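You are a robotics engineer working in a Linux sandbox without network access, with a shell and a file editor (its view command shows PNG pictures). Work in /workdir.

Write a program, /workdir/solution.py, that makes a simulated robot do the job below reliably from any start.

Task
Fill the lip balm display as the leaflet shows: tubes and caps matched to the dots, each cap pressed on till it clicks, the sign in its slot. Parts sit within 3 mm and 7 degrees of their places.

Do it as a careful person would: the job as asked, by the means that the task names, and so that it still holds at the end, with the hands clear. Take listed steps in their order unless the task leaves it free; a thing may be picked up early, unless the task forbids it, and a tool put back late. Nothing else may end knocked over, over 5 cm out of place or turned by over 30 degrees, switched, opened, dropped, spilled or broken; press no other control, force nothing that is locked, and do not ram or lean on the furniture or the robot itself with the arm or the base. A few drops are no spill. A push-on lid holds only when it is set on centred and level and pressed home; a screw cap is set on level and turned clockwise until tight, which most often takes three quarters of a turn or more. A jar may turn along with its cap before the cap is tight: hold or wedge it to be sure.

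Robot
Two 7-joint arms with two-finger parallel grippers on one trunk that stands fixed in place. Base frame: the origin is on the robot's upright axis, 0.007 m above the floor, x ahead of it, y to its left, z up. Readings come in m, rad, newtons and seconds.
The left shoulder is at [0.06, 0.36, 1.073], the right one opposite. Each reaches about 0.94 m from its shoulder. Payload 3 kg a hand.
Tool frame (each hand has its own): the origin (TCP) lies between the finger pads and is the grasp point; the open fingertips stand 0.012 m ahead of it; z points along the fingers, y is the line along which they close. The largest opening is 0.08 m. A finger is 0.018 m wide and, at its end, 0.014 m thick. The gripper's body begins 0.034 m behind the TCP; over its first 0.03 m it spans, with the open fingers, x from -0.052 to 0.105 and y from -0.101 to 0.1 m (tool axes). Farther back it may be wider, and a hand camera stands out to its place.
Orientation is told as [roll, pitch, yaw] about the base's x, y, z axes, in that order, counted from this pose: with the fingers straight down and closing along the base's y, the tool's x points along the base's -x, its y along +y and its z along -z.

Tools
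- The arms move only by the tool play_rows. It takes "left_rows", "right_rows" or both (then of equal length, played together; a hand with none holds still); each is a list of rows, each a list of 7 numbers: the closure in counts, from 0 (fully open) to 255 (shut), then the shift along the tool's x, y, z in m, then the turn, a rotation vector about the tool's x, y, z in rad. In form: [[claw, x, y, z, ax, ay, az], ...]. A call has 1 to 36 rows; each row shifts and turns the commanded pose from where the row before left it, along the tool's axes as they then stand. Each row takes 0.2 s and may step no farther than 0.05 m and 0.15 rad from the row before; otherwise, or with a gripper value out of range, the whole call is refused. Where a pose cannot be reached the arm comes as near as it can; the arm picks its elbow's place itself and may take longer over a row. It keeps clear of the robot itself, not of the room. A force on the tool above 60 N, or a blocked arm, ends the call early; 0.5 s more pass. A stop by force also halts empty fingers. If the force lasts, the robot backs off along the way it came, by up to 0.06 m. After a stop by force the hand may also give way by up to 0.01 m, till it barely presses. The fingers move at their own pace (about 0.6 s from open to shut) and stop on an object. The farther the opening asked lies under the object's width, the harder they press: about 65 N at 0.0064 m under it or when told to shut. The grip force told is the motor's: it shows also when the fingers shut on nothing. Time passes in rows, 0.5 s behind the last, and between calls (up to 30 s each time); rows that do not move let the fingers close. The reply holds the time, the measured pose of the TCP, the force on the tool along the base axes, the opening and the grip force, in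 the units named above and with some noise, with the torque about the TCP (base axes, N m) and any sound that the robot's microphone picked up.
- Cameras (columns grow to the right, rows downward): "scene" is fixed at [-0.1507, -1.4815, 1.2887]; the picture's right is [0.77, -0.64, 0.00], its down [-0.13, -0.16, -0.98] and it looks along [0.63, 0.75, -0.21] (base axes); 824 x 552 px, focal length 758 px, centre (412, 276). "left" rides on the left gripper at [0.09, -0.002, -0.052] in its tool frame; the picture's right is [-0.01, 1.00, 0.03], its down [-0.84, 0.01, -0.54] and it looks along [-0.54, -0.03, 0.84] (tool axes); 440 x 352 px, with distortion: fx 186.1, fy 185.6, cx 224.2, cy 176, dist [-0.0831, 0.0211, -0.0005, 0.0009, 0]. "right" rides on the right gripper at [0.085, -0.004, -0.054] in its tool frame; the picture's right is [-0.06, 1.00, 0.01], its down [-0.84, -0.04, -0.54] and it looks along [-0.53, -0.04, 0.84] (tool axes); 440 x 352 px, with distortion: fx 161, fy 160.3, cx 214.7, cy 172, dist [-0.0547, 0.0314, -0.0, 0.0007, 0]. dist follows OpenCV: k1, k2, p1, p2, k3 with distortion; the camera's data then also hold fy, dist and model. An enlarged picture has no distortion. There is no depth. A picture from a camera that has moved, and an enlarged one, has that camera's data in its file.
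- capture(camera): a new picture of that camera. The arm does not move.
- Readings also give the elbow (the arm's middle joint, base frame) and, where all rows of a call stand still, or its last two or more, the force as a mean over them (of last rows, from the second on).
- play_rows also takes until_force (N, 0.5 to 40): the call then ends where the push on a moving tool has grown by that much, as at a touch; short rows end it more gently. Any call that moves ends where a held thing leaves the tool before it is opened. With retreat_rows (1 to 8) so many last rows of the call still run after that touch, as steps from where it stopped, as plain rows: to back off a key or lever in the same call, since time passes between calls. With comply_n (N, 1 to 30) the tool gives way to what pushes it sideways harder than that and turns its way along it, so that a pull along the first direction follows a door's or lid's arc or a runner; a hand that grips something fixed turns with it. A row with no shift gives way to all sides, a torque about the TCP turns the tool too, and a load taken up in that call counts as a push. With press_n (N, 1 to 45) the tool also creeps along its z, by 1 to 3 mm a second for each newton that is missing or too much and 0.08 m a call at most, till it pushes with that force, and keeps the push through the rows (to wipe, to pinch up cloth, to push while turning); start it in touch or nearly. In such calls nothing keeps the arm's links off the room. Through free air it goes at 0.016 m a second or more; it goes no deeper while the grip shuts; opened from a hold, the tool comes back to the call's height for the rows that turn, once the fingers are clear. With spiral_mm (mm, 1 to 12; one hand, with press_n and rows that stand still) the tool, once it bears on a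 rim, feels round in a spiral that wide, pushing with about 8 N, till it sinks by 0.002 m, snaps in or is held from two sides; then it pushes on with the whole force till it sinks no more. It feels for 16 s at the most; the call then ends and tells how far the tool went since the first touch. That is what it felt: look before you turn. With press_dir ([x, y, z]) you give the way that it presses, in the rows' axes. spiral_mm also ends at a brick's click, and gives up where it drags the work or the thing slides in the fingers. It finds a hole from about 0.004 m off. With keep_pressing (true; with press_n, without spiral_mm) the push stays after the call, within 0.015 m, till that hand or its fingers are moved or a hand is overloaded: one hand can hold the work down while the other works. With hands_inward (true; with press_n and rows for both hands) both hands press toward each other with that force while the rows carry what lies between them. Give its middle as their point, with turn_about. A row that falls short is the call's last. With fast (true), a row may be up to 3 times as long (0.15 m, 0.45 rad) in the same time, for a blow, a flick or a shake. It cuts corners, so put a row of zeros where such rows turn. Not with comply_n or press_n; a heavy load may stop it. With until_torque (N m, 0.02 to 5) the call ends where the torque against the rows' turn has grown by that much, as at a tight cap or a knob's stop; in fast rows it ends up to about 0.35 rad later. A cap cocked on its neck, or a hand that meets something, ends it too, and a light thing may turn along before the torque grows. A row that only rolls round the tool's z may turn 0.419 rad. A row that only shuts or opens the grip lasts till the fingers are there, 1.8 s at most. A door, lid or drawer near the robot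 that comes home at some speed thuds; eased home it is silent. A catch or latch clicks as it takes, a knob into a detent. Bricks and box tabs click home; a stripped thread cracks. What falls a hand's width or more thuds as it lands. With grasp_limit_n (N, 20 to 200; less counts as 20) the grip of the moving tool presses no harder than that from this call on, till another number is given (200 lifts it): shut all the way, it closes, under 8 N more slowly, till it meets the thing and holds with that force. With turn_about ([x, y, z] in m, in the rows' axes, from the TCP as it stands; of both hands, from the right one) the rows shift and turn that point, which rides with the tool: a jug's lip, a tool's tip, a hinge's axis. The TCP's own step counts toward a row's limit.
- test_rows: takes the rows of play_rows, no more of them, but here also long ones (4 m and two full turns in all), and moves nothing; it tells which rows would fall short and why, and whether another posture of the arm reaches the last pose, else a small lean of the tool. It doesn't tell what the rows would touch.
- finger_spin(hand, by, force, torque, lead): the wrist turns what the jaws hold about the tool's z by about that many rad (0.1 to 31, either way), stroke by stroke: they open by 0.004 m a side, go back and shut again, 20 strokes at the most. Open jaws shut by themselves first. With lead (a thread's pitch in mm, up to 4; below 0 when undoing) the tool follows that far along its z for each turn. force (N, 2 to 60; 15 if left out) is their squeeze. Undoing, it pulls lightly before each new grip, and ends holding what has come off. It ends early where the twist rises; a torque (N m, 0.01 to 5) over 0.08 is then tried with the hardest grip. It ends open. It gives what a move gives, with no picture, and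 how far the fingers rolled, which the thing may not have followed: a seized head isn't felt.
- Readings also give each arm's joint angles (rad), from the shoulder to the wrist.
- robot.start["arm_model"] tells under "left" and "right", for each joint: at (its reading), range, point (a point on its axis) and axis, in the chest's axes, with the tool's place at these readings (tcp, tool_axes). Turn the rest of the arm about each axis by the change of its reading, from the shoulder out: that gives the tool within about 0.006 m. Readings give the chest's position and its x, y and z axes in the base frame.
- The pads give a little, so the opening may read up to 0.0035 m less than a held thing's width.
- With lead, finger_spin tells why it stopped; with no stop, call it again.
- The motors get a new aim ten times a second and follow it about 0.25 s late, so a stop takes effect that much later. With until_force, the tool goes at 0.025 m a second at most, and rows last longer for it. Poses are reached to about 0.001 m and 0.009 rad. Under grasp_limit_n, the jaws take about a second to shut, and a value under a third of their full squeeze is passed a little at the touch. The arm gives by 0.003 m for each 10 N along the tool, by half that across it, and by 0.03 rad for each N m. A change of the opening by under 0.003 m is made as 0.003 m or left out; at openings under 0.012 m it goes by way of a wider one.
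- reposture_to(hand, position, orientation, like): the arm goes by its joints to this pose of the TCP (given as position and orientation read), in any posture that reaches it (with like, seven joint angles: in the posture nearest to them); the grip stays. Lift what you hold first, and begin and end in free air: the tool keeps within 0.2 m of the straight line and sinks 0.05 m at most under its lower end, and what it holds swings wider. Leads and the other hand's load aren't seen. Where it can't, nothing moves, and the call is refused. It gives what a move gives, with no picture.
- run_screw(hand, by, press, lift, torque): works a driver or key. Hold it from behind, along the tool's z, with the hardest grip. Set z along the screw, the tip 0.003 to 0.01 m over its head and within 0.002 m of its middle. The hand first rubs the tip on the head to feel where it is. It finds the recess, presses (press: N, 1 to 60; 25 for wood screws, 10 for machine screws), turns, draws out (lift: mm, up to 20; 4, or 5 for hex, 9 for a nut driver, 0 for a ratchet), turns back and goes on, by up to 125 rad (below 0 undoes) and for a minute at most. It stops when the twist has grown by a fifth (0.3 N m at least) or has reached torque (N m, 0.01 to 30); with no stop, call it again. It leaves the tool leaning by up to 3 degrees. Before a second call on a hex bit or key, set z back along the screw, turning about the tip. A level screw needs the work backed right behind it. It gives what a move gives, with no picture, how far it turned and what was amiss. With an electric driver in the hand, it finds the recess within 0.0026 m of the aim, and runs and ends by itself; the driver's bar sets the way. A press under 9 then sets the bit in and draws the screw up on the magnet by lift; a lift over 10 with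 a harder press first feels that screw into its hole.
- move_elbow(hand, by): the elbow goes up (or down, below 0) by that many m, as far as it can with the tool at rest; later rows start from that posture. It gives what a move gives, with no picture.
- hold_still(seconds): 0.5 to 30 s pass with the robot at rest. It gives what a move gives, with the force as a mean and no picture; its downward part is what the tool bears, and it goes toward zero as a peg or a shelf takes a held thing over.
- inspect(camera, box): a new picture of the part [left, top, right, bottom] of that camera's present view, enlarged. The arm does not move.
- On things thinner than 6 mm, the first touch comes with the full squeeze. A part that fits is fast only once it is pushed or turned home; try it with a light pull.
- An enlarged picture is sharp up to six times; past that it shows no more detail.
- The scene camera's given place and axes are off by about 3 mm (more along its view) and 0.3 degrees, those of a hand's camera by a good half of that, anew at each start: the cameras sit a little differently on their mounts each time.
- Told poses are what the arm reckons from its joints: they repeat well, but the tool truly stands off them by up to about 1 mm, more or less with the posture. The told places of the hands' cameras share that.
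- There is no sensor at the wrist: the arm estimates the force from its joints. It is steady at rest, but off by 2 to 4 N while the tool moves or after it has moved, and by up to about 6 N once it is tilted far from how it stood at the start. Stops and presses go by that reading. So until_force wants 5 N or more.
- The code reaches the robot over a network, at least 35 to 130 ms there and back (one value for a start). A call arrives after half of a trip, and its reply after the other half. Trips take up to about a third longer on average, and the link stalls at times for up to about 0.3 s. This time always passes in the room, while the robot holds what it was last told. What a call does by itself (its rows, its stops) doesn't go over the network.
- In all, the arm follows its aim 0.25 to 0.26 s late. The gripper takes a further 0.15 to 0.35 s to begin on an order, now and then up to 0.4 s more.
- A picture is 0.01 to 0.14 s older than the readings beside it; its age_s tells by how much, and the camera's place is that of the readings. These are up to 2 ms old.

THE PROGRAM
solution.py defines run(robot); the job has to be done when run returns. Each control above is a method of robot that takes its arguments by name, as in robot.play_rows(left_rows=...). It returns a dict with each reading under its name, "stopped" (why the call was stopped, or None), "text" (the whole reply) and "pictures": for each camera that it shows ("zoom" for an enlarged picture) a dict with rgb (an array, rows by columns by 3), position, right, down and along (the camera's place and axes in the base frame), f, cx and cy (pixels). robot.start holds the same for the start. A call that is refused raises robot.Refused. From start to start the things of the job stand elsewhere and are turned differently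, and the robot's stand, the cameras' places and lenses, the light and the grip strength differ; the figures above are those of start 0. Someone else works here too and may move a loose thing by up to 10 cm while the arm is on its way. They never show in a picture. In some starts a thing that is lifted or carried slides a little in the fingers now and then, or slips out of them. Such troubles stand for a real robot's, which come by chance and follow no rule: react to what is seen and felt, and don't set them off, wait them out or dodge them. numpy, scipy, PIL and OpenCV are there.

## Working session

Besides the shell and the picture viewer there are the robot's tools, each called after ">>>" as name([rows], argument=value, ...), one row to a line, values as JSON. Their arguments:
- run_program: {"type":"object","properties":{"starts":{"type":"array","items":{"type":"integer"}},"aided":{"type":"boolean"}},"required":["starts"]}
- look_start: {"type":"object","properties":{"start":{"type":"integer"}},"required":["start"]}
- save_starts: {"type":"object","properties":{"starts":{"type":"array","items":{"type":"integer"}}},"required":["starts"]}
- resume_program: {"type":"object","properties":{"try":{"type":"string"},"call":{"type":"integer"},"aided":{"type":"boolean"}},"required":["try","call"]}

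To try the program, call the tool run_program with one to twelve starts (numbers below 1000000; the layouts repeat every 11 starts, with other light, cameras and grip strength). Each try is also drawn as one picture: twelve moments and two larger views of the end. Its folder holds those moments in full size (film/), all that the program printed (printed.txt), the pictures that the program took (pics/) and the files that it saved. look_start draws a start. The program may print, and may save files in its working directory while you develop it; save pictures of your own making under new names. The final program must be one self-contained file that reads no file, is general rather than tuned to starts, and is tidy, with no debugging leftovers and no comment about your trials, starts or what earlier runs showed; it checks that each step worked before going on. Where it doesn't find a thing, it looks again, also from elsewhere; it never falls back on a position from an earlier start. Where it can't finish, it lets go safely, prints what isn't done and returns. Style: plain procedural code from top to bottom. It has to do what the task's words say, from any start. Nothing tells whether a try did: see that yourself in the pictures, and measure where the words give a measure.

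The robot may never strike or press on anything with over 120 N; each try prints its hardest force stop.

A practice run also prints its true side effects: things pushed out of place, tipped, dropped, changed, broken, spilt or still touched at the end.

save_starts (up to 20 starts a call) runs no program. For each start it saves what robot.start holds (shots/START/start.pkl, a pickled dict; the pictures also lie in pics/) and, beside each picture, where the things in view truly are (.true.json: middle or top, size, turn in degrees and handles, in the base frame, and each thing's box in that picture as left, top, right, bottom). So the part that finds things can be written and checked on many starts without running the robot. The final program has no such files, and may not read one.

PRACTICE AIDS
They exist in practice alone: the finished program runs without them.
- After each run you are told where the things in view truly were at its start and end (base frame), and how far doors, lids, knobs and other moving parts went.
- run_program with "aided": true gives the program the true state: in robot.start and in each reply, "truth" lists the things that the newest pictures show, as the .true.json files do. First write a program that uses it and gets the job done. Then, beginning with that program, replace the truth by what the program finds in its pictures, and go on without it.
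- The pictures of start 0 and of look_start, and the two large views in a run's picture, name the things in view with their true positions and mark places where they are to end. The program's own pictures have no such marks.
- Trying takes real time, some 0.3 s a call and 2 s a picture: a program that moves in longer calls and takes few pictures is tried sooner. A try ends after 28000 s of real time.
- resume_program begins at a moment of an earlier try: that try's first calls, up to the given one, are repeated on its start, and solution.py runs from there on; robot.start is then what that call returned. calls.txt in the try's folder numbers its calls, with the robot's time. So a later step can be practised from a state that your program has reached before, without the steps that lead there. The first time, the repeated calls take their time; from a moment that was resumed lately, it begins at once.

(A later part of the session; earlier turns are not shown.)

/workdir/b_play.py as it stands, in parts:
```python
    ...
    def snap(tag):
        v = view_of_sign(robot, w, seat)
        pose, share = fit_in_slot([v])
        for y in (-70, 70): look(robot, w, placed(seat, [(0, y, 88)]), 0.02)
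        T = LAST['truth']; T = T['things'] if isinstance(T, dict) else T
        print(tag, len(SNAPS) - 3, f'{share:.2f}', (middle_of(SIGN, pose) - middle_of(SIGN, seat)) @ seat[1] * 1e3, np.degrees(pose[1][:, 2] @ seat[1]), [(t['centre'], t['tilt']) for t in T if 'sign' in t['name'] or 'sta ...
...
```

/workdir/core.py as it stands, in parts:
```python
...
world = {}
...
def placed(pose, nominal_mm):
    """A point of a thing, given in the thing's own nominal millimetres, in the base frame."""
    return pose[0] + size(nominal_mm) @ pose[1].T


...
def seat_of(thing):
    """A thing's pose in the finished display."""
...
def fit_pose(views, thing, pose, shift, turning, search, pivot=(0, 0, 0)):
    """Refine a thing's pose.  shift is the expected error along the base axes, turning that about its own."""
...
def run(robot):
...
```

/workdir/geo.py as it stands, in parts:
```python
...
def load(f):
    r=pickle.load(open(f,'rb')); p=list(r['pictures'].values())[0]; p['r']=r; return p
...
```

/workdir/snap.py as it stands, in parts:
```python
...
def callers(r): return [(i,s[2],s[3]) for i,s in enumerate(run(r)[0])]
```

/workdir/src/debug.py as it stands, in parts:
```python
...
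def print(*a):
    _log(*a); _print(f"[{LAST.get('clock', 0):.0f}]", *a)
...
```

```bash
cd /workdir && sed -n 1680,2284p solution.py
```

```text
    travel(robot, arm, tool)
    return goal, tool


def check_stand(view):
    """Measure the stand anew.  Returns whether it is still where the hand was sent for it."""
    gone = follow_stand([view])
    if gone is None:
        raise RuntimeError("the stand is not seen")
    return gone < 0.008


def measure_standing(view, thing):
    """The pose of a tube or a cap in the display, where it may lean a little."""
    start = shifted(seat_of(thing), (thing[0] == "cap") * size(CAP_PROUD) * UP)
    pose, share = fit_pose([view], thing, start, (0.6 * MM, 0.6 * MM, 2 * MM), (0.02, 0.02, 0), 0.005)
    if thing[0] == "cap":
        # A cap's ends show poorly against its tube and under a sheen, so its colour tells whether it is there.
        share = presence([view], thing, pose) or 0
    if share > 0.35 and is_in_place(thing, pose):
        return pose
    if world["missed"].count(thing) < 2:
        world["missed"].append(thing)
        world["done"].discard(thing)
        raise RuntimeError(f"the {named(thing)} is not seen in its place")
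    return start


def mouth_of(thing, view=None):
    """Where a part's lower end goes in: the hole's mouth for a tube, the top of its tube for a cap."""
    tube = "tube", thing[1]
    if thing == tube:
        return placed(world["stand"], HOLES[thing[1]])
    return placed(measure_standing(view, tube) if view else seat_of(tube), (0, 0, TUBE_LENGTH))


def line_up(robot, arm):
    """Hold the part just over its hole or tube, correcting by sight.  Returns that mouth's place."""
    thing, tube = arm["held"], ("tube", arm["held"][1])
    for _ in range(3):
        move(robot, arm, [straight_over(arm, mouth_of(thing) + 0.008 * UP)], 0.03)
        view = look_at(robot, arm, [(STAND, world["stand"]), (thing, held_pose(arm))], 0.0)
        if not check_stand(view):
            raise RuntimeError("the stand has moved")
        if thing != tube:
            view = look_at(robot, arm, [(thing, held_pose(arm)), (tube, seat_of(tube))], 0.004)
        if not measure_in_hand(arm, view):
            raise RuntimeError(f"the {named(thing)} is not seen in the hand")
        mouth = mouth_of(thing, view)
        off = mouth - held_pose(arm)[0]
        if angle_between(held_pose(arm)[1][:, 2], UP) < 2.5 * DEG and -0.012 < off[2] < -0.004:
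            break
    for _ in range(2):
        off = mouth - held_pose(arm)[0]
        if np.linalg.norm(off[:2]) > 0.2 * MM:
            play(robot, arm, [shifted(arm["aim"], off * (1, 1, 0) - 1.6 * MM * UP)], still=2)
    return mouth


def push_in(robot, arm, mouth, depth):
    """Lower the held part till it touches.  Returns whether it went in below the mouth by about this depth."""
    for force in (6, 10):
        lower_till_touch(robot, arm, held_pose(arm)[0][2] - mouth[2] + depth + 4 * MM, force)
        reached = mouth[2] - held_pose(arm)[0][2]
        if reached < 2 * MM or reached > depth - 2.5 * MM:
            break
    return reached > depth - 5 * MM


def feel_in(robot, arm):
    """Search for the opening in a small spiral under a light push."""
    play(robot, arm, [], still=3, press_n=9, spiral_mm=3, press_dir=(-UP @ arm["aim"][1]).tolist())
    arm["aim"] = arm["at"][0], arm["aim"][1]


def fit_part(robot, arm):
    """Put the held tube into its hole, or the held cap on its tube, and let go."""
    thing = arm["held"]
    for _ in range(3):
        carry_over(robot, arm, [(0, seat_of(thing))])
        view = look_at(robot, arm, [(STAND, world["stand"]), (thing, held_pose(arm))])
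        measure_in_hand(arm, view)
        if check_stand(view):
            break
    review([view], seat_of(thing)[0])
    depth = size(HOLE_DEPTH if thing[0] == "tube" else TUBE_LENGTH - TUBE_BODY - CAP_PROUD)
    for attempt in range(4):
        mouth, clicks = line_up(robot, arm), world["clicks"]
        if push_in(robot, arm, mouth, depth):
            break
        if attempt:
            feel_in(robot, arm)
            if push_in(robot, arm, mouth, depth):
                break
        rise(robot, arm, max(mouth[2] - held_pose(arm)[0][2], 0) + 0.01)
        arm["in_doubt"] = True
    else:
        raise RuntimeError(f"the {named(thing)} would not go in")
    let_go(robot, arm, span_of(thing, arm["in_hand"]) + RELEASE_SPARE)
    world["done"].add(thing)
    if world["clicks"] > clicks:
        world["clicked"].add(thing)
    rise(robot, arm, 0.035)
    if is_finished(thing):
        confirm_seated(robot, arm, thing)


def confirm_seated(robot, arm, thing):
    """Look whether a tube or cap is down in its place.  Returns its pose."""
    return measure_standing(look_at(robot, arm, [(thing, seat_of(thing))], 0.018), thing)


def press_cap(robot, cap):
    """Press a cap down with the shut fingertips, harder in stages, till it clicks."""
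    _, arm, tool = plan_press(cap)
    if tool is None:
        raise RuntimeError(f"the {named(cap)} cannot be reached for pressing")
    park(robot, other_arm(arm))
    arm["claw"], above = claw_for(size(2 * CAP_RADIUS) + RELEASE_SPARE), shifted(tool, 0.03 * UP)
    shift, turning = in_frame(arm["aim"], above)
    if np.linalg.norm(shift) > 0.03 or Rotation.from_matrix(turning).magnitude() > 0.3:
        travel(robot, arm, tool)
    move(robot, arm, [above], 0.03)
    top = (0, 0, CAP_LENGTH)
    tool = shifted(tool, placed(confirm_seated(robot, arm, cap), top) - placed(seat_of(cap), top))
    arm["claw"], clicks = 255, world["clicks"]
    move(robot, arm, [above, above, shifted(tool, 0.004 * UP)], 0.01)
    if arm["width"] > 3 * MM:
        set_fingers(robot, arm, 0.0)
    if not lower_till_touch(robot, arm, 0.018, 6):
        raise RuntimeError(f"the fingertips missed the {named(cap)}")
    start, down = arm["aim"], (-UP @ arm["aim"][1]).tolist()
    for force in (13, 21, 29, 37, 45, 45, None):
        if world["clicks"] > clicks:
            break
        # The arm bends under the load, which would carry the fingertips aside.
        steady = shifted(arm["aim"], (start[0] - arm["at"][0]) * (1, 1, 0))
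        if force is None:
            play(robot, arm, [shifted(steady, -0.006 * UP)], 0.001, still=2)
        elif play(robot, arm, [steady], still=2, press_n=force, press_dir=down):
            break
    eased = shifted(start, 0.8 * MM * max(arm["force"][2], 0) * UP)
    play(robot, arm, [eased, shifted(eased, 0.03 * UP)], 0.012, still=2)
    if world["clicks"] == clicks:
        raise RuntimeError(f"the {named(cap)} did not click")
    world["clicked"].add(cap)


def set_down(robot, arm):
    """Stand the held part on a free place of the mat, or lay it there if the grasp allows no more, and let go."""
    part = arm["held"]
    goal, tool = carry_over(robot, arm, mat_goals(part))
    if is_upright(goal):
        for height, margin in ((0.009, 0.03), (0.005, 0.015)):
            measure_in_hand(arm, look_at(robot, arm, [(part, held_pose(arm))], margin))
            move(robot, arm, [straight_over(arm, goal[0] + height * UP)], 0.03)
    else:
        move(robot, arm, [shifted(tool, 0.012 * UP)], 0.03)
    for force in (5, 8):
        lower_till_touch(robot, arm, lowest(part, held_pose(arm)) - world["mat"] + 0.005, force)
        if lowest(part, held_pose(arm)) < world["mat"] + 2 * MM:
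            break
    world["loose"][part] = np.r_[held_pose(arm)[0][:2], goal[0][2]], goal[1]
    world["relayed"].append(part)
    world["surveyed"] = is_upright(goal) and not (arm["in_doubt"] and part[0] == "cap")
    let_go(robot, arm, span_of(part, arm["in_hand"]) + PICK_SPARE)
    rise(robot, arm, 0.035)


# ---------------------------------------------------------------- putting in the sign

def pick_sign(robot):
    """Pinch the sign and draw it straight up.  If it binds in its holder, ease it to and fro."""
    cost, arm, grasp, in_hand = plan_sign()
    if cost == np.inf:
        raise RuntimeError("no grasp was found for the sign")
    approach(robot, arm, SIGN, grasp, SIGN_PICK_OPENING)
    grip(robot, arm, SIGN, in_hand)
    pinch, backward = arm["aim"], world["loose"].pop(SIGN)[1][:, 0]
    for ease in (0, 0.003, -0.003, 0.006):
        start = shifted(pinch, ease * backward)
        play(robot, arm, [start, shifted(start, 0.018 * UP)], 0.004, still=2)
        if arm["width"] < 3.2 * MM and arm["at"][0][2] > pinch[0][2] + 0.014:
            return
    play(robot, arm, [pinch], 0.004)
    let_go(robot, arm, SIGN_PICK_OPENING)
    raise RuntimeError("the sign sticks in its holder")


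def watch(robot, watcher, point):
    """Put the free hand's camera in front of the sign that has its lower edge at this point."""
    place = point + (-0.255, watcher["side"] * 0.11, 0.135)
    watcher["claw"] = 0
    travel(robot, watcher, (place, tool_axes(np.arctan2(*(point - place)[1::-1]), 0.25)))


def view_of_sign(robot, arm, pose):
    """A picture of the sign and the stand.  Its camera is shifted to agree with the stand's known pose."""
    view = look_at(robot, arm, [(STAND, world["stand"]), (SIGN, pose)], 0.008)
    seen, share = fit_pose([view], STAND, world["stand"], 0.003, (0, 0, 0.01), 0.004)
    if share < 0.5:
        raise RuntimeError("the stand is not seen")
    view["eye"] = view["eye"] + seat_of(SIGN)[0] - placed(seen, (SLOT_X, 0, SLOT_TOP - SLOT_DEPTH))
    return view


def measure_sign_in_hand(arm, view):
    """Find from the front how the sign sits between the pads, which may have let it slide or turn."""
    before, hidden = held_pose(arm), hidden_test(SIGN)
    x, y, z = before[1].T

    def adjusted(pose, numbers):
        return shifted(turned_about(pose, arm["at"][0], numbers[2] * x), numbers[0] * y + numbers[1] * z)

    results = []
    for swing, slide in product((0, -10, 10, -20, 20, -32, 32), (0, -8, -16, 6)):
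        start = adjusted(before, (0, slide * MM, swing * DEG))
        numbers, share, _ = fit_outline([view], lambda n, _: sign_outline(adjusted(start, n), view, True),
                                        (0.006, 0.005, 0.1), 0.01, hidden)
        results.append((share, adjusted(start, numbers)))
        if share > 0.7:
            break
    share, pose = max(results, key=lambda each: each[0])
    if share < 0.4:
        raise RuntimeError("the sign is not seen in the hand")
    arm["in_hand"] = in_frame(arm["at"], pose)


def near_end(arm):
    """Which of the held sign's ends is on the side of the hand's camera: 1 for the left one, -1 for the right one."""
    return np.sign(arm["in_hand"][1][0, 1])


def measure_near_end(arm, view):
    """Correct the sign's place across its face by the end that the holding hand sees edge on."""
    before, end = held_pose(arm), near_end(arm) * SIGN_HALF_LENGTH
    x = before[1][:, 0]

    def outline(numbers, _):
        return [line(*placed(shifted(before, (numbers[0] + face * numbers[1]) * x), [(face, end, 1), (face, end, 6)]),
                     face * x, "light", 10) for face in (-1.2, 1.2)]

    if abs((view["eye"] - before[0]) @ before[1][:, 1]) > size(SIGN_HALF_LENGTH + 8):
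        numbers, share, count = fit_outline([view], outline, (1.5 * MM, 0.2 * MM), 0.003, hidden_test(SIGN))
        if share > 0.7 and count > 12:
            arm["in_hand"] = in_frame(arm["at"], shifted(before, numbers[0] * x))


def corner_depths(robot, arm):
    """Look how deep in the slot the held sign's two lower corners are."""
    measure_sign_in_hand(arm, view_of_sign(robot, other_arm(arm), held_pose(arm)))
    ends = placed(held_pose(arm), [(0, -SIGN_HALF_LENGTH, 0), (0, SIGN_HALF_LENGTH, 0)])
    return slot_entry(0, 0)[0][2] - ends[:, 2]


def hand_over(robot, giver):
    """Pass the sign to the other hand in free air."""
    taker = other_arm(giver)
    park(robot, taker)
    travel(robot, giver, tool_holding((np.array([0.69, 0, world["mat"]]), np.eye(3)), giver["in_hand"]))
    watch(robot, taker, held_pose(giver)[0])
    measure_sign_in_hand(giver, look_at(robot, taker, [(SIGN, held_pose(giver))], 0.025))
    park(robot, taker)
    _, in_hand = plan_take_over(giver)
    if in_hand is None:
        raise RuntimeError("there is no room for the other hand on the sign")
    grasp = tool_holding(held_pose(giver), in_hand)
    taker["claw"] = claw_for(SIGN_OPENING)
    travel(robot, taker, drawn_back(grasp, 0.05))
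    play(robot, taker, [grasp], 0.004, until_force=8)
    if np.linalg.norm(taker["at"][0] - grasp[0]) > 4 * MM:
        raise RuntimeError("the other hand did not reach the sign")
    grip(robot, taker, SIGN, in_hand)
    let_go(robot, giver, SIGN_OPENING)
    move(robot, giver, [drawn_back(giver["aim"], 0.05)], 0.01)
    park(robot, giver)


def carry_sign(robot, arm):
    """Bring the held sign over its slot, with the other hand watching.  Returns the lean that the reach calls for."""
    park(robot, other_arm(arm))
    for _ in range(3):
        cost, lean = best_lean(arm, arm["in_hand"], obstacles(seat_of(SIGN)[0], SIGN))
        if cost == np.inf:
            break
        travel(robot, arm, tool_holding(slot_entry(lean, 0), arm["in_hand"]))
        if check_stand(look_at(robot, arm, [(STAND, world["stand"])], 0.04)):
            move(robot, arm, [tool_holding(slot_entry(lean, -0.03), arm["in_hand"])], 0.02)
            watch(robot, other_arm(arm), seat_of(SIGN)[0])
            corner_depths(robot, arm)
            return lean
    raise RuntimeError("the slot is out of reach")


def enter_slot(robot, arm, lean, aside):
    """Put one corner into the slot, bring it to the slot's end, then level the sign and lower it.

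    Returns whether it went in; if not, it is lifted clear again.
    """
    dip, depth = near_end(arm) * 4 * DEG, depth_at(lean)
    move(robot, arm, [tool_holding(slot_entry(lean, -0.008, dip, 0.003), arm["in_hand"])], 0.01)
    view = look_at(robot, arm, [(STAND, world["stand"])])
    if not check_stand(view):
        raise RuntimeError("the stand has moved")
    corner_depths(robot, arm)
    measure_near_end(arm, view)
    start = shifted(slot_entry(lean, -0.003, dip, 0.003), aside * world["stand"][1][:, 0])
    move(robot, arm, [tool_holding(shifted(start, 0.002 * UP), arm["in_hand"])])
    corner = (0, near_end(arm) * SIGN_HALF_LENGTH, 0)
    play(robot, arm, [shifted(arm["aim"], placed(start, corner) - placed(held_pose(arm), corner))], still=2)
    as_aimed = in_frame(arm["aim"], slot_entry(lean, -0.003, dip, 0.003))

    def go(*entries, **options):
        play(robot, arm, [tool_holding(slot_entry(lean, *entry), as_aimed) for entry in entries], 0.004, **options)

    go((0.005, dip, 0.003), until_force=6)
    depths = corner_depths(robot, arm)
    if depths.max() > 2.5 * MM:
        go((0.005, dip, -0.8 * MM), (0.006, dip / 2, -0.8 * MM))
        go((min(depth, 0.009),), (depth + 0.003 * (lean < 4 * DEG),), until_force=7)
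        depths = corner_depths(robot, arm)
        if depths.min() > 0.5 * depth and depths.max() > depth - 4 * MM:
            return True
    move(robot, arm, [shifted(arm["aim"], (max(depths.max(), 0) + 0.008) * start[1][:, 2])], 0.01)
    return False


def straighten_sign(robot, arm):
    """If the sign leans in the slot's play, tip it upright with one of the open fingers that are around it."""
    seat, tool = seat_of(SIGN), shifted(arm["at"], 0.004 * UP)
    view, backward, top = view_of_sign(robot, other_arm(arm), seat), seat[1][:, 0], (0, 0, SIGN_HEIGHT)
    pose, share = fit_in_slot([view])
    if share < 0.45 or not is_in_place(SIGN, pose):
        return
    overhang = (on_level(view, project(view, placed(pose, top)), placed(seat, top)[2]) - seat[0]) @ backward
    if abs(overhang) > 3 * MM:
        # The hand swings about its wrist, which takes no more reach.
        wrist, tips = drawn_back(tool, WRIST)[0], drawn_back(tool, -PAD_FRONT * MM)[0]
        swing = np.cross(tool[1][:, 2], backward) / np.linalg.norm(tips - wrist)
        centred = turned_about(tool, wrist, (seat[0] - tips) @ backward * swing)
        pushing = turned_about(centred, wrist, -np.sign(overhang) * (arm["width"] / 2 - MM) * swing)
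        play(robot, arm, [tool, pushing, pushing, pushing, centred], 0.002, still=1)


def insert_sign(robot, arm):
    """Stand the held sign in its slot and let go."""
    lean = carry_sign(robot, arm)
    if not any(enter_slot(robot, arm, lean, aside * MM) for aside in (0, 0, -1.3, 1.3, -2.6, 2.6)):
        raise RuntimeError("the sign would not go into its slot")
    world["loose"][SIGN] = held_pose(arm)
    let_go(robot, arm, SIGN_OPENING)
    straighten_sign(robot, arm)
    move(robot, arm, [shifted(arm["aim"], 0.035 * slot_entry(lean, 0)[1][:, 2])], 0.01)


def confirm_sign(robot, watcher):
    """Look whether the sign stands right in its slot.  If not it stays a loose thing, to be taken again."""
    pose, share = fit_in_slot([view_of_sign(robot, watcher, world["loose"][SIGN])])
    if share < 0.45:
        raise RuntimeError("the sign is not seen in its slot")
    world["loose"][SIGN] = pose
    if is_in_place(SIGN, pose):
        del world["loose"][SIGN]
        world["done"].add(SIGN)


def stand_sign_down(robot, arm):
    """Lower the held sign onto a free place of the mat and let go."""
    tool = tool_holding((free_place(SIGN), np.eye(3)), arm["in_hand"])
    travel(robot, arm, tool)
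    lower_till_touch(robot, arm, arm["aim"][0][2] - tool[0][2] + 0.005, 6)
    let_go(robot, arm, SIGN_OPENING)
    rise(robot, arm, 0.035)


# ---------------------------------------------------------------- a sign that has fallen over
# It is too thin to take off the mat.  So it is pushed, stripe first, along a lane that runs slantwise to the
# table's front edge, till one corner sticks out and the right hand can pinch it by its faces.

def lane():
    """The middle and the axes of the sign as it lies at the lane's start, beside the stand."""
    return world["stand"][0] + (-0.07, -0.23, MM), yawed(-30 * DEG) @ turn([0, -90 * DEG, 0])


def off_lane(pose):
    """By what angle and distance the lying sign misses the lane."""
    _, aside, along = (middle_of(SIGN, pose) - lane()[0]) @ lane()[1]
    return abs(wrap(np.arctan2(*(lane()[1].T @ pose[1])[1:, 2]))), np.hypot(aside, min(along, 0.1 * along))


def pushes(pose):
    """The ways to shift the lying sign as (own cost, its poses on the way, the fingertips' path).

    It is pushed by an edge, off the middle for turning it.  If it lies on something it is dragged by its face.
    """
    middle, shares = middle_of(SIGN, pose), np.linspace(0, 1, 5)
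    drag = np.outer(shares, 0.08 * unit((lane()[0] - middle) * (1, 1, 0)))
    options = [(0.1, [shifted(pose, each) for each in drag], middle + drag)]
    if placed(pose, bounds_of(SIGN))[:, 2].max() > world["mat"] + 0.007:
        return options
    halves = size((0, SIGN_HALF_LENGTH, SIGN_HEIGHT / 2))
    for axis, way, off, distance in product((1, 2), (-1, 1), (0, -0.4, 0.4, -0.8, 0.8), (0.02, 0.04, 0.07)):
        inward = way * unit(pose[1][:, axis] * (1, 1, 0))
        lever = off * halves[3 - axis]
        tips = lever * np.cross(inward, UP) - (halves[axis] + 0.013) * inward + (world["mat"] - middle[2]) * UP
        poses, path = [], [middle + tips - 0.013 * inward]
        for gone in shares * distance:
            angle = lever * gone / (halves @ halves)
            shift = gone * yawed(angle / 2) @ inward
            poses.append(shifted(turned_about(pose, middle, angle * UP), shift))
            path.append(middle + shift + yawed(angle) @ tips)
        options.append((0.0, poses, np.array(path)))
    return options


def overlap(pose, spots):
    """How many of the spots the lying sign would run into."""
    local = np.abs((spots - middle_of(SIGN, pose)) * (1, 1, 0) @ pose[1][:, 1:])
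    return np.sum(np.all(local < size((SIGN_HALF_LENGTH + 4, SIGN_HEIGHT / 2 + 4)), axis=1))


def plan_push(pose):
    """The push that brings the sign nearest to its lane: (cost, arm, the tool's path, where the sign ends)."""
    spots = obstacles(middle_of(SIGN, pose), SIGN)
    in_the_way, rated = np.concatenate([spots[:, :3], world["clutter"]]), []
    for own, poses, path in pushes(pose):
        angle, distance = off_lane(poses[-1])
        crowding = max(overlap(each, in_the_way) for each in poses) - overlap(pose, in_the_way)
        repeats = sum(np.linalg.norm((start - path[0])[:2]) < 0.015 for start in world["pushed"])
        own += 0.15 * angle + distance + max(distance - 0.07, 0) + np.clip(0.001 * crowding, -0.05, 0.15)
        rated.append((own + 0.08 * repeats, poses[-1], path))
    best = np.inf, None, None, None
    for own, end, path in sorted(rated, key=lambda each: each[0]):
        for tilt, spin, arm in product((0, 15, -15, -30, -45), range(0, 360, 20), arms.values()):
            cost = own + 0.0002 * abs(tilt)
            if cost < best[0]:
                axes = tool_axes(spin * DEG, tilt * DEG)
                tools = [(point - axes @ (np.sign(tilt) * 0.006, 0, 0.0122), axes) for point in path]
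                cost += 0.003 * max(pose_cost(arm, tool, 0.0, spots) for tool in tools)
                best = min(best, (cost, arm, tools, end), key=lambda each: each[0])
    return best


def slide_fingertips(robot, arm, path, width):
    """Set the fingertips down at the path's start and draw them along it.

    They press on the sign's face, but only skim the mat, which would come along under a push.
    """
    make_ready(robot, arm, width)
    travel(robot, arm, path[0])
    move(robot, arm, [shifted(path[0], 0.025 * UP)], 0.03)
    world["pushed"].append(path[0][0])
    lower_till_touch(robot, arm, 0.031, 6)
    above = arm["at"][0][2] - path[0][0][2]
    if above > 0.006:
        raise RuntimeError("the fingertips met something on their way down")
    if np.linalg.norm(path[0][0] - middle_of(SIGN, world["loose"][SIGN])) < 0.03:
        path = [shifted(each, above * UP) for each in path[:1] * 3 + path]
        play(robot, arm, path, 0.005, still=1, press_n=5, press_dir=(-UP @ arm["aim"][1]).tolist())
    else:
        # Fingertips that came down beside the mat have to pass over its edge.
        path = [shifted(each, (above * (above > -3 * MM) + 0.7 * MM) * UP) for each in path]
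        play(robot, arm, path, 0.005, until_force=7)
    arm["aim"] = arm["at"][0], arm["aim"][1]
    rise(robot, arm, 0.03)


def feel_table_edge(robot, arm, y):
    """The x of the table's front edge, found by a light touch with the shut fingers."""
    start = np.array([WORK_AREA[0][0], y, world["mat"] - 0.008]), tool_axes(0)
    make_ready(robot, arm, 0.0)
    travel(robot, arm, start)
    move(robot, arm, [shifted(start, 0.035 * UP)], 0.03)
    blocked = lower_till_touch(robot, arm, 0.035, 6)
    if blocked or not play(robot, arm, [shifted(start, (0.17, 0, 0))], 0.003, until_force=7):
        raise RuntimeError("the table's edge was not found")
    edge = arm["at"][0][0] + PAD_HALF_WIDTH * MM
    move(robot, arm, [shifted(arm["aim"], (-0.008, 0, 0)), shifted(arm["aim"], (-0.008, 0, 0.04))], 0.02)
    return edge


def pinch_overhang(robot, arm, grasp, in_hand):
    """Come in level from in front of the table and lift the sign by its corner."""
    park(robot, other_arm(arm))
    park(robot, arm)
    arm["claw"], start = claw_for(0.056), drawn_back(grasp, 0.04)
    travel(robot, arm, start)
    blocked = lower_till_touch(robot, arm, arm["aim"][0][2] - start[0][2], 12)
    if blocked or play(robot, arm, [grasp], 0.004, until_force=8):
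        raise RuntimeError("the hand met something at the table's edge")
    grip(robot, arm, SIGN, in_hand)
    del world["loose"][SIGN]
    park(robot, arm)


def recover_sign(robot):
    """Take the fallen sign one stage on: toward its lane, along it to the table's edge, or into the hand."""
    pose, arm = world["loose"][SIGN], arms["right"]
    middle, (_, axes), (angle, distance) = middle_of(SIGN, pose), lane(), off_lane(pose)
    world["surveyed"] = False
    if angle > 15 * DEG or distance > 0.04:
        _, arm, path, end = plan_push(pose)
        if arm is None:
            raise RuntimeError("the fallen sign is out of reach")
        slide_fingertips(robot, arm, path, 0.0)
        world["loose"][SIGN] = end
        return
    forward, in_hand = axes[:, 2], grasp_at((0, 22 - SIGN_HALF_LENGTH, PINCH_HEIGHT), tool_axes(90 * DEG))
    in_lane = np.r_[middle[:2], world["mat"] + 2 * MM] - size(SIGN_HEIGHT / 2) * forward, axes
    grasp = tool_holding(in_lane, in_hand)
    if world["table_edge"] is None:
        world["table_edge"] = feel_table_edge(robot, arm, (grasp[0] + (0.52 - grasp[0][0]) * forward / forward[0])[1])
    to_go = (world["table_edge"] - 0.02 - grasp[0][0]) / forward[0]
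    if to_go < 0.005:
        pinch_overhang(robot, arm, shifted(grasp, max(to_go, 0) * forward), in_hand)
    else:
        tips = in_lane[0] + 0.0102 * UP, tool_axes(-30 * DEG)
        slide_fingertips(robot, arm, [shifted(tips, each * forward) for each in (-0.032, to_go - 0.008)], 0.06)
        world["loose"][SIGN] = shifted(in_lane, to_go * forward)


# ---------------------------------------------------------------- the job

def is_finished(thing):
    return thing in world["done"] and (thing[0] != "cap" or thing in world["clicked"])


def unfinished():
    """What is still to do in each of the leaflet's steps, leaving out the steps that are complete."""
    steps = [[thing for thing in step if not is_finished(thing)] for step in LEAFLET_STEPS]
    return [step for step in steps if step]


def work_on(robot, things):
    """Take one of these things a stage further toward its place."""
    holder = next((arm for arm in arms.values() if arm["held"]), None)
    unpressed = [thing for thing in things if thing in world["done"]]
    found = [thing for thing in things if thing in world["loose"]]
    if holder and holder["held"] == SIGN:
        at_slot, _ = best_lean(holder, holder["in_hand"], obstacles(seat_of(SIGN)[0], SIGN))
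        if at_slot > least_slot_cost() + HANDOVER_COST:
            hand_over(robot, holder)
        else:
            insert_sign(robot, holder)
            confirm_sign(robot, other_arm(holder))
    elif holder and holder["held"] in things and holder["tries_left"]:
        holder["tries_left"] -= 1
        fit_part(robot, holder)
    elif holder:
        set_down(robot, holder)
    elif unpressed:
        press_cap(robot, unpressed[0])
    elif found == [SIGN] and angle_between(world["loose"][SIGN][1][:, 2], UP) < 25 * DEG:
        pick_sign(robot)
    elif found == [SIGN]:
        recover_sign(robot)
    elif found:
        pick_part(robot, sorted(found, key=lambda thing: thing not in world["relayed"]))
    else:
        raise RuntimeError("not found: " + ", ".join(named(thing) for thing in things))


def draw_back(robot):
    """Lift both hands and take them back from the work."""
    for arm in sorted(arms.values(), key=lambda each: each["at"][0][0]):
        try:
            park(robot, arm)
        except (RuntimeError, robot.Refused) as trouble:
            print("Trouble while drawing back:", trouble)


def run(robot):
    # The mat's height and the kit's scale begin as rough guesses, which the first survey replaces.
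    world.update(mat=0.75, scale=1.0, stand=None, table_edge=None, surveyed=False, far=0.0, clicks=0,
                 loose={}, done=set(), clicked=set(), relayed=[], missed=[], bumps=[], pushed=[])
    start_arms(robot)
    fewest_left, stages, troubles = np.inf, 0, 0
    while stages < 40 and troubles < 10:
        try:
            if not world["surveyed"]:
                for arm in arms.values():
                    if not arm["camera_shift"].any() and not arm["held"]:
                        calibrate_camera(robot, arm)
                survey(robot)
            if not unfinished():
                break
            work_on(robot, unfinished()[0])
        except (RuntimeError, robot.Refused) as trouble:
            print("Trouble:", trouble)
            world["surveyed"], troubles = False, troubles + 1
            draw_back(robot)
        stages += 1
        if sum(map(len, unfinished())) < fewest_left:
            fewest_left, stages, troubles = sum(map(len, unfinished())), 0, 0
    for arm in arms.values():
        try:
            if arm["held"] == SIGN:
                stand_sign_down(robot, arm)
            elif arm["held"]:
                set_down(robot, arm)
        except (RuntimeError, robot.Refused) as trouble:
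            print("Trouble while setting down:", trouble)
    draw_back(robot)
    missing = [named(thing) for step in unfinished() for thing in step]
    print("Not done: " + ", ".join(missing) if missing else "The display is filled.")
```

```bash
cd /workdir && ls runs/051_start86 | head; cat runs/051_start86/pics/421_zoom.json; echo; cat snap.py; cat src/debug.py | head -150; sed -n 186,320p solution.py
```

```text
calls.txt
film
film.png
pics
printed.txt
solution.py
{"position": [0.4726, 0.0789, 0.9593], "right": [0.4306, 0.9009, 0.0546], "down": [0.538, -0.3048, 0.786], "along": [0.7246, -0.309, -0.6159], "f": 481.0, "cx": 225.3, "cy": 15.4, "age_s": 0.104}
"""load(run, i): restore world/arms at picture i of a debug run and return its view."""
import pickle,glob,json,copy,numpy as np,cv2,core as C
from off import draw,grid
np.set_printoptions(precision=2,suppress=True,linewidth=190)
_c={}
def run(r):
    d=(glob.glob(f'runs/{r}') or glob.glob(f'runs/{r}*'))[0]
    if d not in _c: _c[d]=pickle.load(open(d+'/snaps.pkl','rb')),sorted(glob.glob(d+'/pics/*_zoom.png'),key=lambda f:int(f.split('/')[-1].split('_')[0]))
    return _c[d]
def load(r,i):
    S,F=run(r); w,a,name,caller,clock=copy.deepcopy(S[i])
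    C.world.clear();C.world.update(w);C.arms.clear();C.arms.update(a)
    p=json.load(open(F[i][:-4]+'.json')); p['rgb']=cv2.imread(F[i])[:,:,::-1].copy()
    return C.make_view(C.arms[name],p)
def callers(r): return [(i,s[2],s[3]) for i,s in enumerate(run(r)[0])]


# ================================================================ DEBUG (not part of the final program)
import pickle, time, traceback, copy
np.set_printoptions(precision=2, suppress=True, linewidth=200)
SNAPS, TRUTHS, LAST = [], [], {}
LOG, MOVES = open('log.txt', 'w'), open('moves.txt', 'w')
_print = print
def _log(*a): _print(f"[{LAST.get('clock', 0):.0f}]", *a, file=LOG, flush=True)
def print(*a):
    _log(*a); _print(f"[{LAST.get('clock', 0):.0f}]", *a)
_note = note
def note(reply):
    LAST['clock'], LAST['reply'] = reply['clock'], reply
    if 'truth' in reply: LAST['truth'] = reply['truth']
    first = reply['text'].split('\n')
    odd = [l for l in first if any(k in l.lower() for k in ('snap', 'click', 'thud', 'sound', 'short', 'left the', 'leaves', 'crack', 'heard'))]
    if odd: _log('   REPLY', [l[:200] for l in odd])
    elif reply['stopped'] and 'force on the tool changed' not in reply['stopped']: _log('   STOP', reply['stopped'])
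    _note(reply)
_look = look
def look(robot, arm, points, margin=0.01):
    v = _look(robot, arm, points, margin)
    SNAPS.append(copy.deepcopy(({k: x for k, x in world.items() if k != 'views'}, arms, arm['name'], traceback.extract_stack()[-3].name + '>' + traceback.extract_stack()[-2].name, LAST.get('clock'))))
    TRUTHS.append(LAST.get('truth'))
    return v
def _wrap(name, show):
    f = globals()[name]
    def g(*a, **k):
        r = f(*a, **k)
        try:
            s = show(r, *a, **k)
            if s: _log(name, f'#{len(SNAPS) - 1}', s)
        except Exception as e: _log(name, 'show failed', repr(e))
        return r
    globals()[name] = g
def _survey_errors():
    T = LAST.get('all', {})
    out = []
    for th, p in world['loose'].items():
        c = placed(p, (0, 0, LENGTH[th[0]] / 2))
        ts = [np.array(t['centre']) for t in T.values() if th[0] in t['name']]
        if ts:
            e = min(np.linalg.norm(c - t) for t in ts)
            if e > 0.003: out.append((th, round(float(e) * 1e3, 1)))
    return out
def _tool(arm, pose):
    if pose is None: return 'None'
    z = pose[1][:, 2]
    return f"{arm['name']} p={pose[0] * 1e3} spin={np.degrees(sum(wrist_turn(arm, pose))):.0f} tilt={np.degrees(angle_between(z, -UP)):.0f} stretch={stretch(arm, pose[0], z):.3f}"
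def _inhand(arm):
    p, R = arm['in_hand']; return f"in_hand={p * 1e3} ang={np.degrees(np.arctan2(R[0, 2], -R[2, 2])):.1f}"
_wrap('calibrate_camera', lambda r, robot, arm: f"{arm['name']} {arm['camera_shift'] * 1e3}")
_survey = survey
def survey(robot):
    LAST['all'] = {}
    _survey(robot)
_wrap('survey', lambda r, robot: f"mat={world['mat']:.4f} k={world['scale']:.4f} stand={world['stand'][0] * 1e3} {np.degrees(yaw_of(world['stand'][1])):.1f} loose={len(world['loose'])} lying={[t for t, p in world['loose'].items() if not is_upright(p)]} errors={_survey_errors()}")
_wrap('plan_part', lambda r, thing, goal: f"{thing} {'mat' if goal[0][0] else 'seat'} cost={r[0]:.1f} {_tool(r[1], r[2])}")
_wrap('plan_press', lambda r, cap: f"{cap} cost={r[0]:.1f} {_tool(r[1], r[2])}")
_wrap('plan_sign', lambda r: f"cost={r[0]:.1f} {_tool(r[1], r[2])} {r[3][0] * 1e3} slot={best_lean(r[1], r[3], obstacles(seat_of(SIGN)[0], SIGN))}")
_wrap('take', lambda r, robot, arm, thing, in_hand=None: f"{thing} w={arm['width'] * 1e3:.1f} {_inhand(arm)}")
def _err(thing, pose):
    T = LAST.get('truth')
    if not T: return ''
    T = T['things'] if isinstance(T, dict) else T
    c = placed(pose, (0, 0, LENGTH[thing[0]] / 2))
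    T = [t for t in T if thing[0] in t['name']]
    if not T: return ' no truth'
    t = min(T, key=lambda t: np.linalg.norm(c - t['centre']))
    return f" err={(c - t['centre']) * 1e3} true tilt={t.get('tilt')} mine={np.degrees(angle_between(pose[1][:, 2], UP)):.1f}"
_wrap('measure_in_hand', lambda r, arm, view: f'{r} ' + _inhand(arm) + _err(arm['held'], held_pose(arm)))
_wrap('measure_sign_in_hand', lambda r, arm, view: f"{_inhand(arm)}" + _err(SIGN, held_pose(arm)))
_wrap('measure_near_end', lambda r, arm, view: f"{_inhand(arm)}")
_wrap('corner_depths', lambda r, robot, arm: f"{r * 1e3} at {(held_pose(arm)[0] - slot_entry(0, 0)[0]) @ world['stand'][1] * 1e3} F={arm['force']}")
_wrap('plan_take_over', lambda r, giver: f"cost={r[0]:.1f} {_tool(other_arm(giver), tool_holding(held_pose(giver), r[1]))} giver {_tool(giver, giver['at'])}")
_wrap('hand_over', lambda r, robot, giver: f"w={other_arm(giver)['width']}")
_wrap('enter_slot', lambda r, robot, arm, lean, aside: f"{r} lean={lean / DEG:.0f} aside={aside}")
_wrap('line_up', lambda r, robot, arm: f"off={(held_pose(arm)[0] - r) * 1e3} vs seat={(r - mouth_of(arm['held'])) * 1e3} {_tool(arm, arm['at'])}")
_wrap('push_in', lambda r, robot, arm, mouth, depth: f"{r} off={(held_pose(arm)[0] - mouth) / world['scale'] * 1e3} F={arm['force']}")
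_wrap('find_things', lambda r, views, last: f'{r:.2f} views={len(views)}')
_wrap('set_down', lambda r, robot, arm: f"{world['loose'][world['relayed'][-1]][0] * 1e3}")
_wrap('insert_sign', lambda r, robot, arm: f"{(world['loose'][SIGN][0] - seat_of(SIGN)[0]) @ world['stand'][1] * 1e3} F={arm['force']}")
_wrap('pick_sign', lambda r, robot: str([(a['width'], a['force']) for a in arms.values() if a['held']]))
_wrap('find_clutter', lambda r, views: f'{len(r)}')
_wrap('is_wound_up', lambda r, arm: r and f"{arm['name']} {arm['joints']}")
_wrap('carry_over', lambda r, robot, arm, goals: len(goals) > 1 and f"{r[0][0] * 1e3} axis={r[0][1][:, 2]} {_tool(arm, r[1])}")
def _sg(p): return f"{middle_of(SIGN, p) * 1e3} head={np.degrees(np.arctan2(p[1][1, 2], p[1][0, 2])):.0f} slant={np.degrees(angle_between(p[1][:, 2], UP)):.0f} off={off_lane(p)[0] / DEG:.0f},{off_lane(p)[1] * 1e3:.0f}"
_wrap('plan_push', lambda r, pose: f"{_sg(pose)} cost={r[0]:.3f} {_tool(r[1], r[2][0])} -> {r[2][-1][0] * 1e3} expect {_sg(r[3])}")
_wrap('find_sign', lambda r, views, last: r[0] and not is_upright(r[0]) and f"{r[1]:.2f} {_sg(r[0])}")
_wrap('feel_table_edge', lambda r, robot, arm, y: f"{r:.4f} y={y:.3f}")
_wrap('pinch_overhang', lambda r, robot, arm, grasp, in_hand: f"{grasp[0] * 1e3} w={arm['width']}")
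_wrap('feel_in', lambda r, robot, arm: 'spiral')
_wrap('confirm_seated', lambda r, robot, arm, thing: f"{thing} {(r[0] - seat_of(thing)[0]) * 1e3} {np.degrees(r[1][:2, 2])}")
_wrap('press_cap', lambda r, robot, cap: f"{cap} ok")
_wrap('confirm_sign', lambda r, robot, w: 'done' if SIGN in world['done'] else f"not right {(world['loose'][SIGN][0] - seat_of(SIGN)[0]) * 1e3} {np.degrees(world['loose'][SIGN][1][:2, 2])}")
_play = play
def play(robot, arm, poses, step=0.046, still=0, **options):
    want = (poses or [arm['aim']])[-1]
    try: r = _play(robot, arm, poses, step, still, **options)
    finally:
        rep = LAST['reply']; st = traceback.extract_stack()
        extra = [l for l in rep['text'].split('\n') if not l.startswith(('left_', 'right_', 'clock', 'chest'))]
        _print(f"[{LAST['clock']:.1f}] {'>'.join(s.name for s in st[-4:-1] if s.name != 'g')} {arm['name'][0]} at={arm['at'][0] * 1e3} miss={(arm['at'][0] - want[0]) * 1e3} {np.degrees(Rotation.from_matrix(arm['at'][1] @ want[1].T).as_rotvec()).round(1)} F={arm['force']} T={np.array(rep[arm['name'] + '_ft_torque'])} w={arm['width'] * 1e3:.1f} g={rep[arm['name'] + '_gripper_force']} q={np.array(rep[arm['name'] + '_joint angles'])} {extra}", file=MOVES, flush=True)
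    if 'press_n' in options: _log('   press', options['press_n'], arm['force'], arm['at'][0] * 1e3)
    return r
_run = run
class _Robot:
    def __init__(self, robot): self.robot = robot
    def __getattr__(self, name): return getattr(self.robot, name)
    def inspect(self, **k):
        r = self.robot.inspect(**k)
        LAST['truth'] = T = r.get('truth')
        if T:
            for t in (T['things'] if isinstance(T, dict) else T): LAST.setdefault('all', {})[t['name'], tuple(t['centre'])] = t
        return r
def run(robot):
    t = time.time()
    try: _run(_Robot(robot))
    finally:
        pickle.dump(SNAPS, open('snaps.pkl', 'wb')); pickle.dump(TRUTHS, open('truths.pkl', 'wb')); _log('real', round(time.time() - t), 'cpu', round(time.process_time()), 'pictures', len(SNAPS))
# deliberate drops (development only)
DROPS = {}
_take2 = take
def take(robot, arm, thing, in_hand=None):
    _take2(robot, arm, thing)
    LAST['takes'] = LAST.get('takes', 0) + 1
    if DROPS.get('when', lambda n, thing: False)(LAST['takes'], thing): LAST['drop'] = arm['name']
_travel = travel
def travel(robot, arm, pose):
    LAST['armed'] = LAST.get('drop') == arm['name']
    try: _travel(robot, arm, pose)
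    finally: LAST['armed'] = False
def _play_rows(self, **k):
    key = str(LAST.get('drop')) + '_rows'
    if not (LAST.get('armed') and key in k): return self.robot.play_rows(**k)
    rng = LAST.setdefault('rng', np.random.default_rng(int(world['mat'] * 1e7) + DROPS.get('seed', 0)))
    LAST['drop'] = None
    rows = [list(r) for r in k[key]]
    i = int(rng.integers(1, max(min(len(rows) - 4, 26), 2)))
    rows = rows[:i + 3]
    for r in rows[i:]: r[0] = 170
    r = dict(self.robot.play_rows(**{key: rows + [[170] + [0] * 6] * 2 + [[255] + [0] * 6] * 3}))
    r['stopped'] = 'the held thing left the tool (test)'; r['text'] += '\nthe held thing left the tool (test)'
    _log('DROP at', np.array(r[key[:-5] + '_position']) * 1e3)
    return r
_Robot.play_rows = _play_rows
# ---------------------------------------------------------------- what stands where
# world["loose"] holds the poses of the things that lie about, world["done"] names those in their places.

def seat_of(thing):
    """A thing's pose in the finished display."""
    if thing == SIGN:
        point = (SLOT_X, 0, SLOT_TOP - SLOT_DEPTH)
    else:
        point = np.add(HOLES[thing[1]], (0, 0, TUBE_BODY * (thing[0] == "cap") - HOLE_DEPTH))
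    return placed(world["stand"], point), world["stand"][1]


def held_pose(arm):
    return from_frame(arm["at"], arm["in_hand"])


def known_poses():
    poses = {**world["loose"], **{thing: seat_of(thing) for thing in world["done"]}}
    for arm in arms.values():
        if arm["held"]:
            poses[arm["held"]] = held_pose(arm)
    return poses


def bounds_of(thing):
    """The corners of a thing's bounding box in its own nominal millimetres."""
    if thing == STAND:
        return corners(STAND_BLOCKS[0][0], (*STAND_BLOCKS[0][1][:2], SLOT_TOP))
    radius = RADIUS[thing[0]]
    half = SIGN_HALF_LENGTH if thing == SIGN else radius
    return corners((-radius, -half, 0), (radius, half, LENGTH[thing[0]]))


def solids(*left_out):
    """The known things as beads (x, y, z, radius) for the round ones and boxes (pose, low, high) for the rest."""
    beads, boxes = [np.zeros((0, 4))], []
    if world["stand"] and STAND not in left_out:
        boxes += [(world["stand"], size(low), size(high)) for low, high in STAND_BLOCKS]
    for thing, pose in known_poses().items():
        if thing == SIGN and thing not in left_out:
            boxes.append((pose, *size(bounds_of(SIGN)[[0, -1]])))
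        elif thing not in left_out:
            levels = np.linspace(5.5, LENGTH[thing[0]] - 5.5, int(LENGTH[thing[0]] / 6))
            centres = placed(pose, levels[:, None] * UP)
            beads.append(np.c_[centres, np.full(len(levels), size(RADIUS[thing[0]]))])
    return np.concatenate(beads), boxes


def box_spots(pose, low, high, spacing, radius=0.0):
    """Rows of (x, y, z, radius) that cover a box's faces."""
    steps = (np.linspace(*each) for each in zip(low, high, ((high - low) / spacing).astype(int) + 2))
    points = np.stack(np.meshgrid(*steps), axis=-1).reshape(-1, 3)
    points = pose[0] + points[np.any((points == low) | (points == high), axis=1)] @ pose[1].T
    return np.c_[points, np.full(len(points), radius)]


def obstacles(near, *left_out):
    """The known things around a point as rows of (x, y, z, radius)."""
    beads, boxes = solids(*left_out)
    spots = np.concatenate([beads] + [box_spots(*box, (0.006, 0.006, 0.01)) for box in boxes])
    return spots[(np.linalg.norm(spots[:, :2] - near[:2], axis=1) < 0.19) & (spots[:, 2] > world["mat"] + MM)]


def hand_boxes(width):
    """The fingers (the first six) and the hand's body as boxes (low, high) in the tool frame."""
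    finger = np.multiply(FINGER_BOXES, MM) + [0, width / 2, 0]
    return np.concatenate([finger, np.sort(finger * [1, -1, 1], axis=1), np.multiply(BODY_BOXES, MM)])


def boxes_with_camera(arm, width):
    camera = arm["camera_place"] + (0.004, 0, -0.005)
    return np.concatenate([hand_boxes(width), [[camera - 0.015, camera + 0.015]]])


def hidden_test(*left_out):
    """A function that tells which points a view cannot see for the hands and the other known things."""
    beads, boxes = solids(*left_out)

    def hidden(view, points):
        sight, to_beads = points - view["eye"], beads[:, :3] - view["eye"]
        distance = np.linalg.norm(sight, axis=1, keepdims=True)
        along = sight / distance @ to_beads.T
        near = np.sum(to_beads ** 2, axis=1) - along ** 2 < (beads[:, 3] + 0.5 * MM) ** 2
        poses, lows, highs = zip(*boxes, *view["hands"])
        origins, axes = (np.array(each) for each in zip(*poses))
        starts, ways = (view["eye"] - origins)[:, None] @ axes, sight @ axes + 1e-9
        a, b = (np.array(lows)[:, None] - starts) / ways, (np.array(highs)[:, None] - starts) / ways
        enters, leaves = np.minimum(a, b).max(axis=2), np.maximum(a, b).min(axis=2)
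        return (np.any(near & (along > 0) & (along < distance + 4 * MM), axis=1)
                | np.any((enters < leaves) & (leaves > 0) & (enters < 0.995), axis=0))

    return hidden


def support_height(points):
    """The height of the mat or the stand under each point."""
    local = (points - world["stand"][0]) @ world["stand"][1]
    height = np.zeros(len(points))
    for low, high in size(STAND_BLOCKS):
        height[np.all((local[:, :2] > low[:2]) & (local[:, :2] < high[:2]), axis=1)] = high[2]
    return world["mat"] + height


# ---------------------------------------------------------------- moving the arms
# An arm's "aim" is its commanded pose, "at" its measured one.  "held" names the thing in its fingers,
# and "in_hand" is that thing's pose in the tool frame.

def note(reply):
    for name, arm in arms.items():
        axes = Rotation.from_euler("xyz", reply[name + "_orientation"]).as_matrix() @ FINGERS_DOWN
        arm["at"] = np.array(reply[name + "_position"], float), axes
        arm["width"], arm["force"] = reply[name + "_width"], np.array(reply[name + "_ft_force"], float)
        arm["joints"] = np.array(reply[name + "_joint angles"], float)
    world["clicks"] += "snap" in reply["text"] or "click" in reply["text"]


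def start_arms(robot):
    start = robot.start
    for name, side in (("left", 1), ("right", -1)):
        shoulder = np.add(start["chest position"], start["arm_model"][name]["point"][0])
        arms[name] = {"name": name, "side": side, "shoulder": shoulder, "claw": 0, "held": None,
                      "white": np.ones(3), "camera_shift": np.zeros(3)}
    note(start)
    for name, arm in arms.items():
        picture = start["pictures"][name]
        arm["aim"], arm["first_joints"] = arm["at"], arm["joints"]
        arm["camera_place"], arm["camera_axes"] = in_frame(arm["at"], camera_pose(picture))
        arm["lens"] = np.array([[picture["f"], 0, picture["cx"]],
                                [0, picture.get("fy", picture["f"]), picture["cy"]], [0, 0, 1]], float)
        arm["distortion"] = np.array(picture.get("dist", [0] * 5), float)
        arm["picture_size"] = np.array(picture["rgb"].shape[1::-1])


def other_arm(arm):
    return arms["left" if arm["name"] == "right" else "right"]
```

View /workdir/runs/051_start86/pics/421_zoom.png

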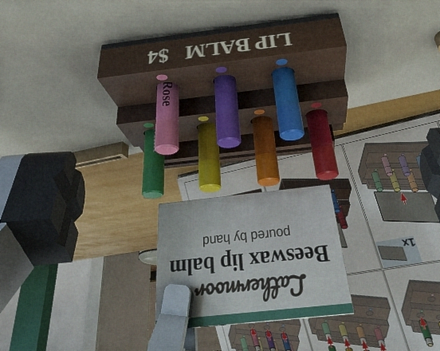

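```bash
cd /workdir && cat build.sh && cat off.py && cat > t_vos.py <<'EOF'
import sys,glob,os,numpy as np,core as C,snap
for d in sorted(sum((glob.glob('runs/'+p) for p in sys.argv[1:]),[])):
    if not os.path.exists(d+'/snaps.pkl'): continue
    r=d[5:]
    try:
        S,F=snap.run(r)
        if len(S)!=len(F): print(r,'mismatch',len(S),len(F)); continue
        out=[]
        for i,c,t in snap.callers(r):
            if c.startswith('view_of_sign'):
                v=snap.load(r,i)
                seen,share=C.fit_pose([v],C.STAND,C.world['stand'],0.003,(0,0,0.01),0.004)
                sh=C.seat_of(C.SIGN)[0]-C.placed(seen,(C.SLOT_X,0,C.SLOT_TOP-C.SLOT_DEPTH))
                out.append(f"{i}:{share:.2f}{(sh*1e3).round(1)}")
        print(r,v['arm']['name'] if out else '',' '.join(out[:6]))
    except Exception as e: print(r,'err',repr(e))
EOF
python3 t_vos.py '027_*' '028_*' '031_*' '047_*' '050_*'
```

```text
#!/bin/bash
cd /workdir
cat src/p[0-9]*.py > core.py
cp core.py solution.py
if [ -n "$1" ]; then cat src/$1.py >> solution.py; fi
python3 -m py_compile solution.py
import pickle,numpy as np,cv2,core as C
from geo import truth,STARTS,hcat
np.set_printoptions(precision=2,suppress=True,linewidth=170)
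def getview(h,f):
    r=pickle.load(open(f,'rb')); rd=dict(r['readings']); rd['text']=''
    C.note(rd)
    return C.make_view(C.arms[h],r['pictures']['zoom'])
def setup(s):
    d=f'runs/006_start{s}/'; g=truth(s)
    C.world.update(mat=0.75,scale=0.96,stand=None,loose={},done=set(),clicks=0,far=0)
    for h,side in (('left',1),('right',-1)):
        m=pickle.load(open(d+f'pad_{h}.pkl','rb'))['mount']; l,_,rr=np.linalg.svd(m['R'])
        C.arms[h]=dict(name=h,side=side,shoulder=np.array([0.06,0.36*side,1.073]),held=None,camera_axes=l@rr,camera_place=m['t'],camera_shift=np.zeros(3),white=np.ones(3),width=0.08)
    for h,arm in C.arms.items():
        v=getview(h,d+f'pad_{h}.pkl');T=v['tool']
        n,share,cnt=C.fit_outline([v],lambda n,view:C.pad_outline((T[0]+v['axes']@n,T[1]),arm['width']),[0.001,0.001,0.003],0.006,lambda v,p:np.zeros(len(p),bool))
        arm['camera_shift']=-arm['camera_axes']@n
        C.balance_white(getview(h,d+f'wide_{h}.pkl'))
    return d,g
def draw(view,things,z=2,crop=False):
    im=np.clip(255*(view['rgb']/255)**0.75,0,255).astype(np.uint8)[:,:,::-1]
    im=cv2.resize(im,None,fx=z,fy=z,interpolation=cv2.INTER_CUBIC)
    for thing,pose in things.items():
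        strokes=C.outline_of(thing,pose,view,pose)
        n,e,vis,found=C.match_outline(view,strokes,3,C.hidden_test(thing,('tube',thing[1])))
        px=C.project(view,np.concatenate([s[0] for s in strokes]))
        for p,q,v,f in zip(px,e,vis,found):
            if not np.all(np.abs(p)<5000): continue
            ok=f and np.linalg.norm(p-q)<1.3
            cv2.circle(im,tuple(np.round(((p+0.5)*z-0.5)*4).astype(int).tolist()),4,(0,255,0) if ok else (0,0,255) if v else (255,128,0),-1,cv2.LINE_AA,2)
    if crop:
        lo=np.maximum((px.min(0)-12)*z,0).astype(int);hi=((px.max(0)+12)*z).astype(int); im=im[lo[1]:hi[1],lo[0]:hi[0]]
    return im[::-1,::-1].copy()
def grid(ims,cols):
    rows=[hcat(ims[i:i+cols]) for i in range(0,len(ims),cols)];W=max(r.shape[1] for r in rows)
    return np.vstack([np.pad(r,((0,3),(0,W-r.shape[1]),(0,0))) for r in rows])
027_start24  
027_start27  
027_start31  
027_start32  
027_start33  
027_start34  
027_start35  
027_start36  
028_start37  
028_start38  
028_start39  
028_start40  
028_start41  
028_start42  
028_start43  
028_start44  
028_start45  
028_start46  
031_start48  
031_start49  
031_start50  
031_start55  
047_start59  
047_start61  
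047_start65  
047_start68  
050_start69  
050_start70  
050_start72  
050_start73  
050_start76  
050_start79  
```

```bash
cd /workdir && python3 -c "
import snap
print(snap.callers('050_start69')[-14:])"; cmp core.py solution.py
```

```text
[(111, 'left', 'line_up>look_at'), (112, 'left', 'confirm_seated>look_at'), (113, 'right', 'pick_sign>approach'), (114, 'right', 'approach>look_at'), (115, 'left', 'hand_over>look_at'), (116, 'left', 'carry_sign>look_at'), (117, 'left', 'carry_sign>look_at'), (118, 'right', 'view_of_sign>look_at'), (119, 'left', 'enter_slot>look_at'), (120, 'right', 'view_of_sign>look_at'), (121, 'right', 'view_of_sign>look_at'), (122, 'right', 'view_of_sign>look_at'), (123, 'right', 'view_of_sign>look_at'), (124, 'right', 'view_of_sign>look_at')]
```

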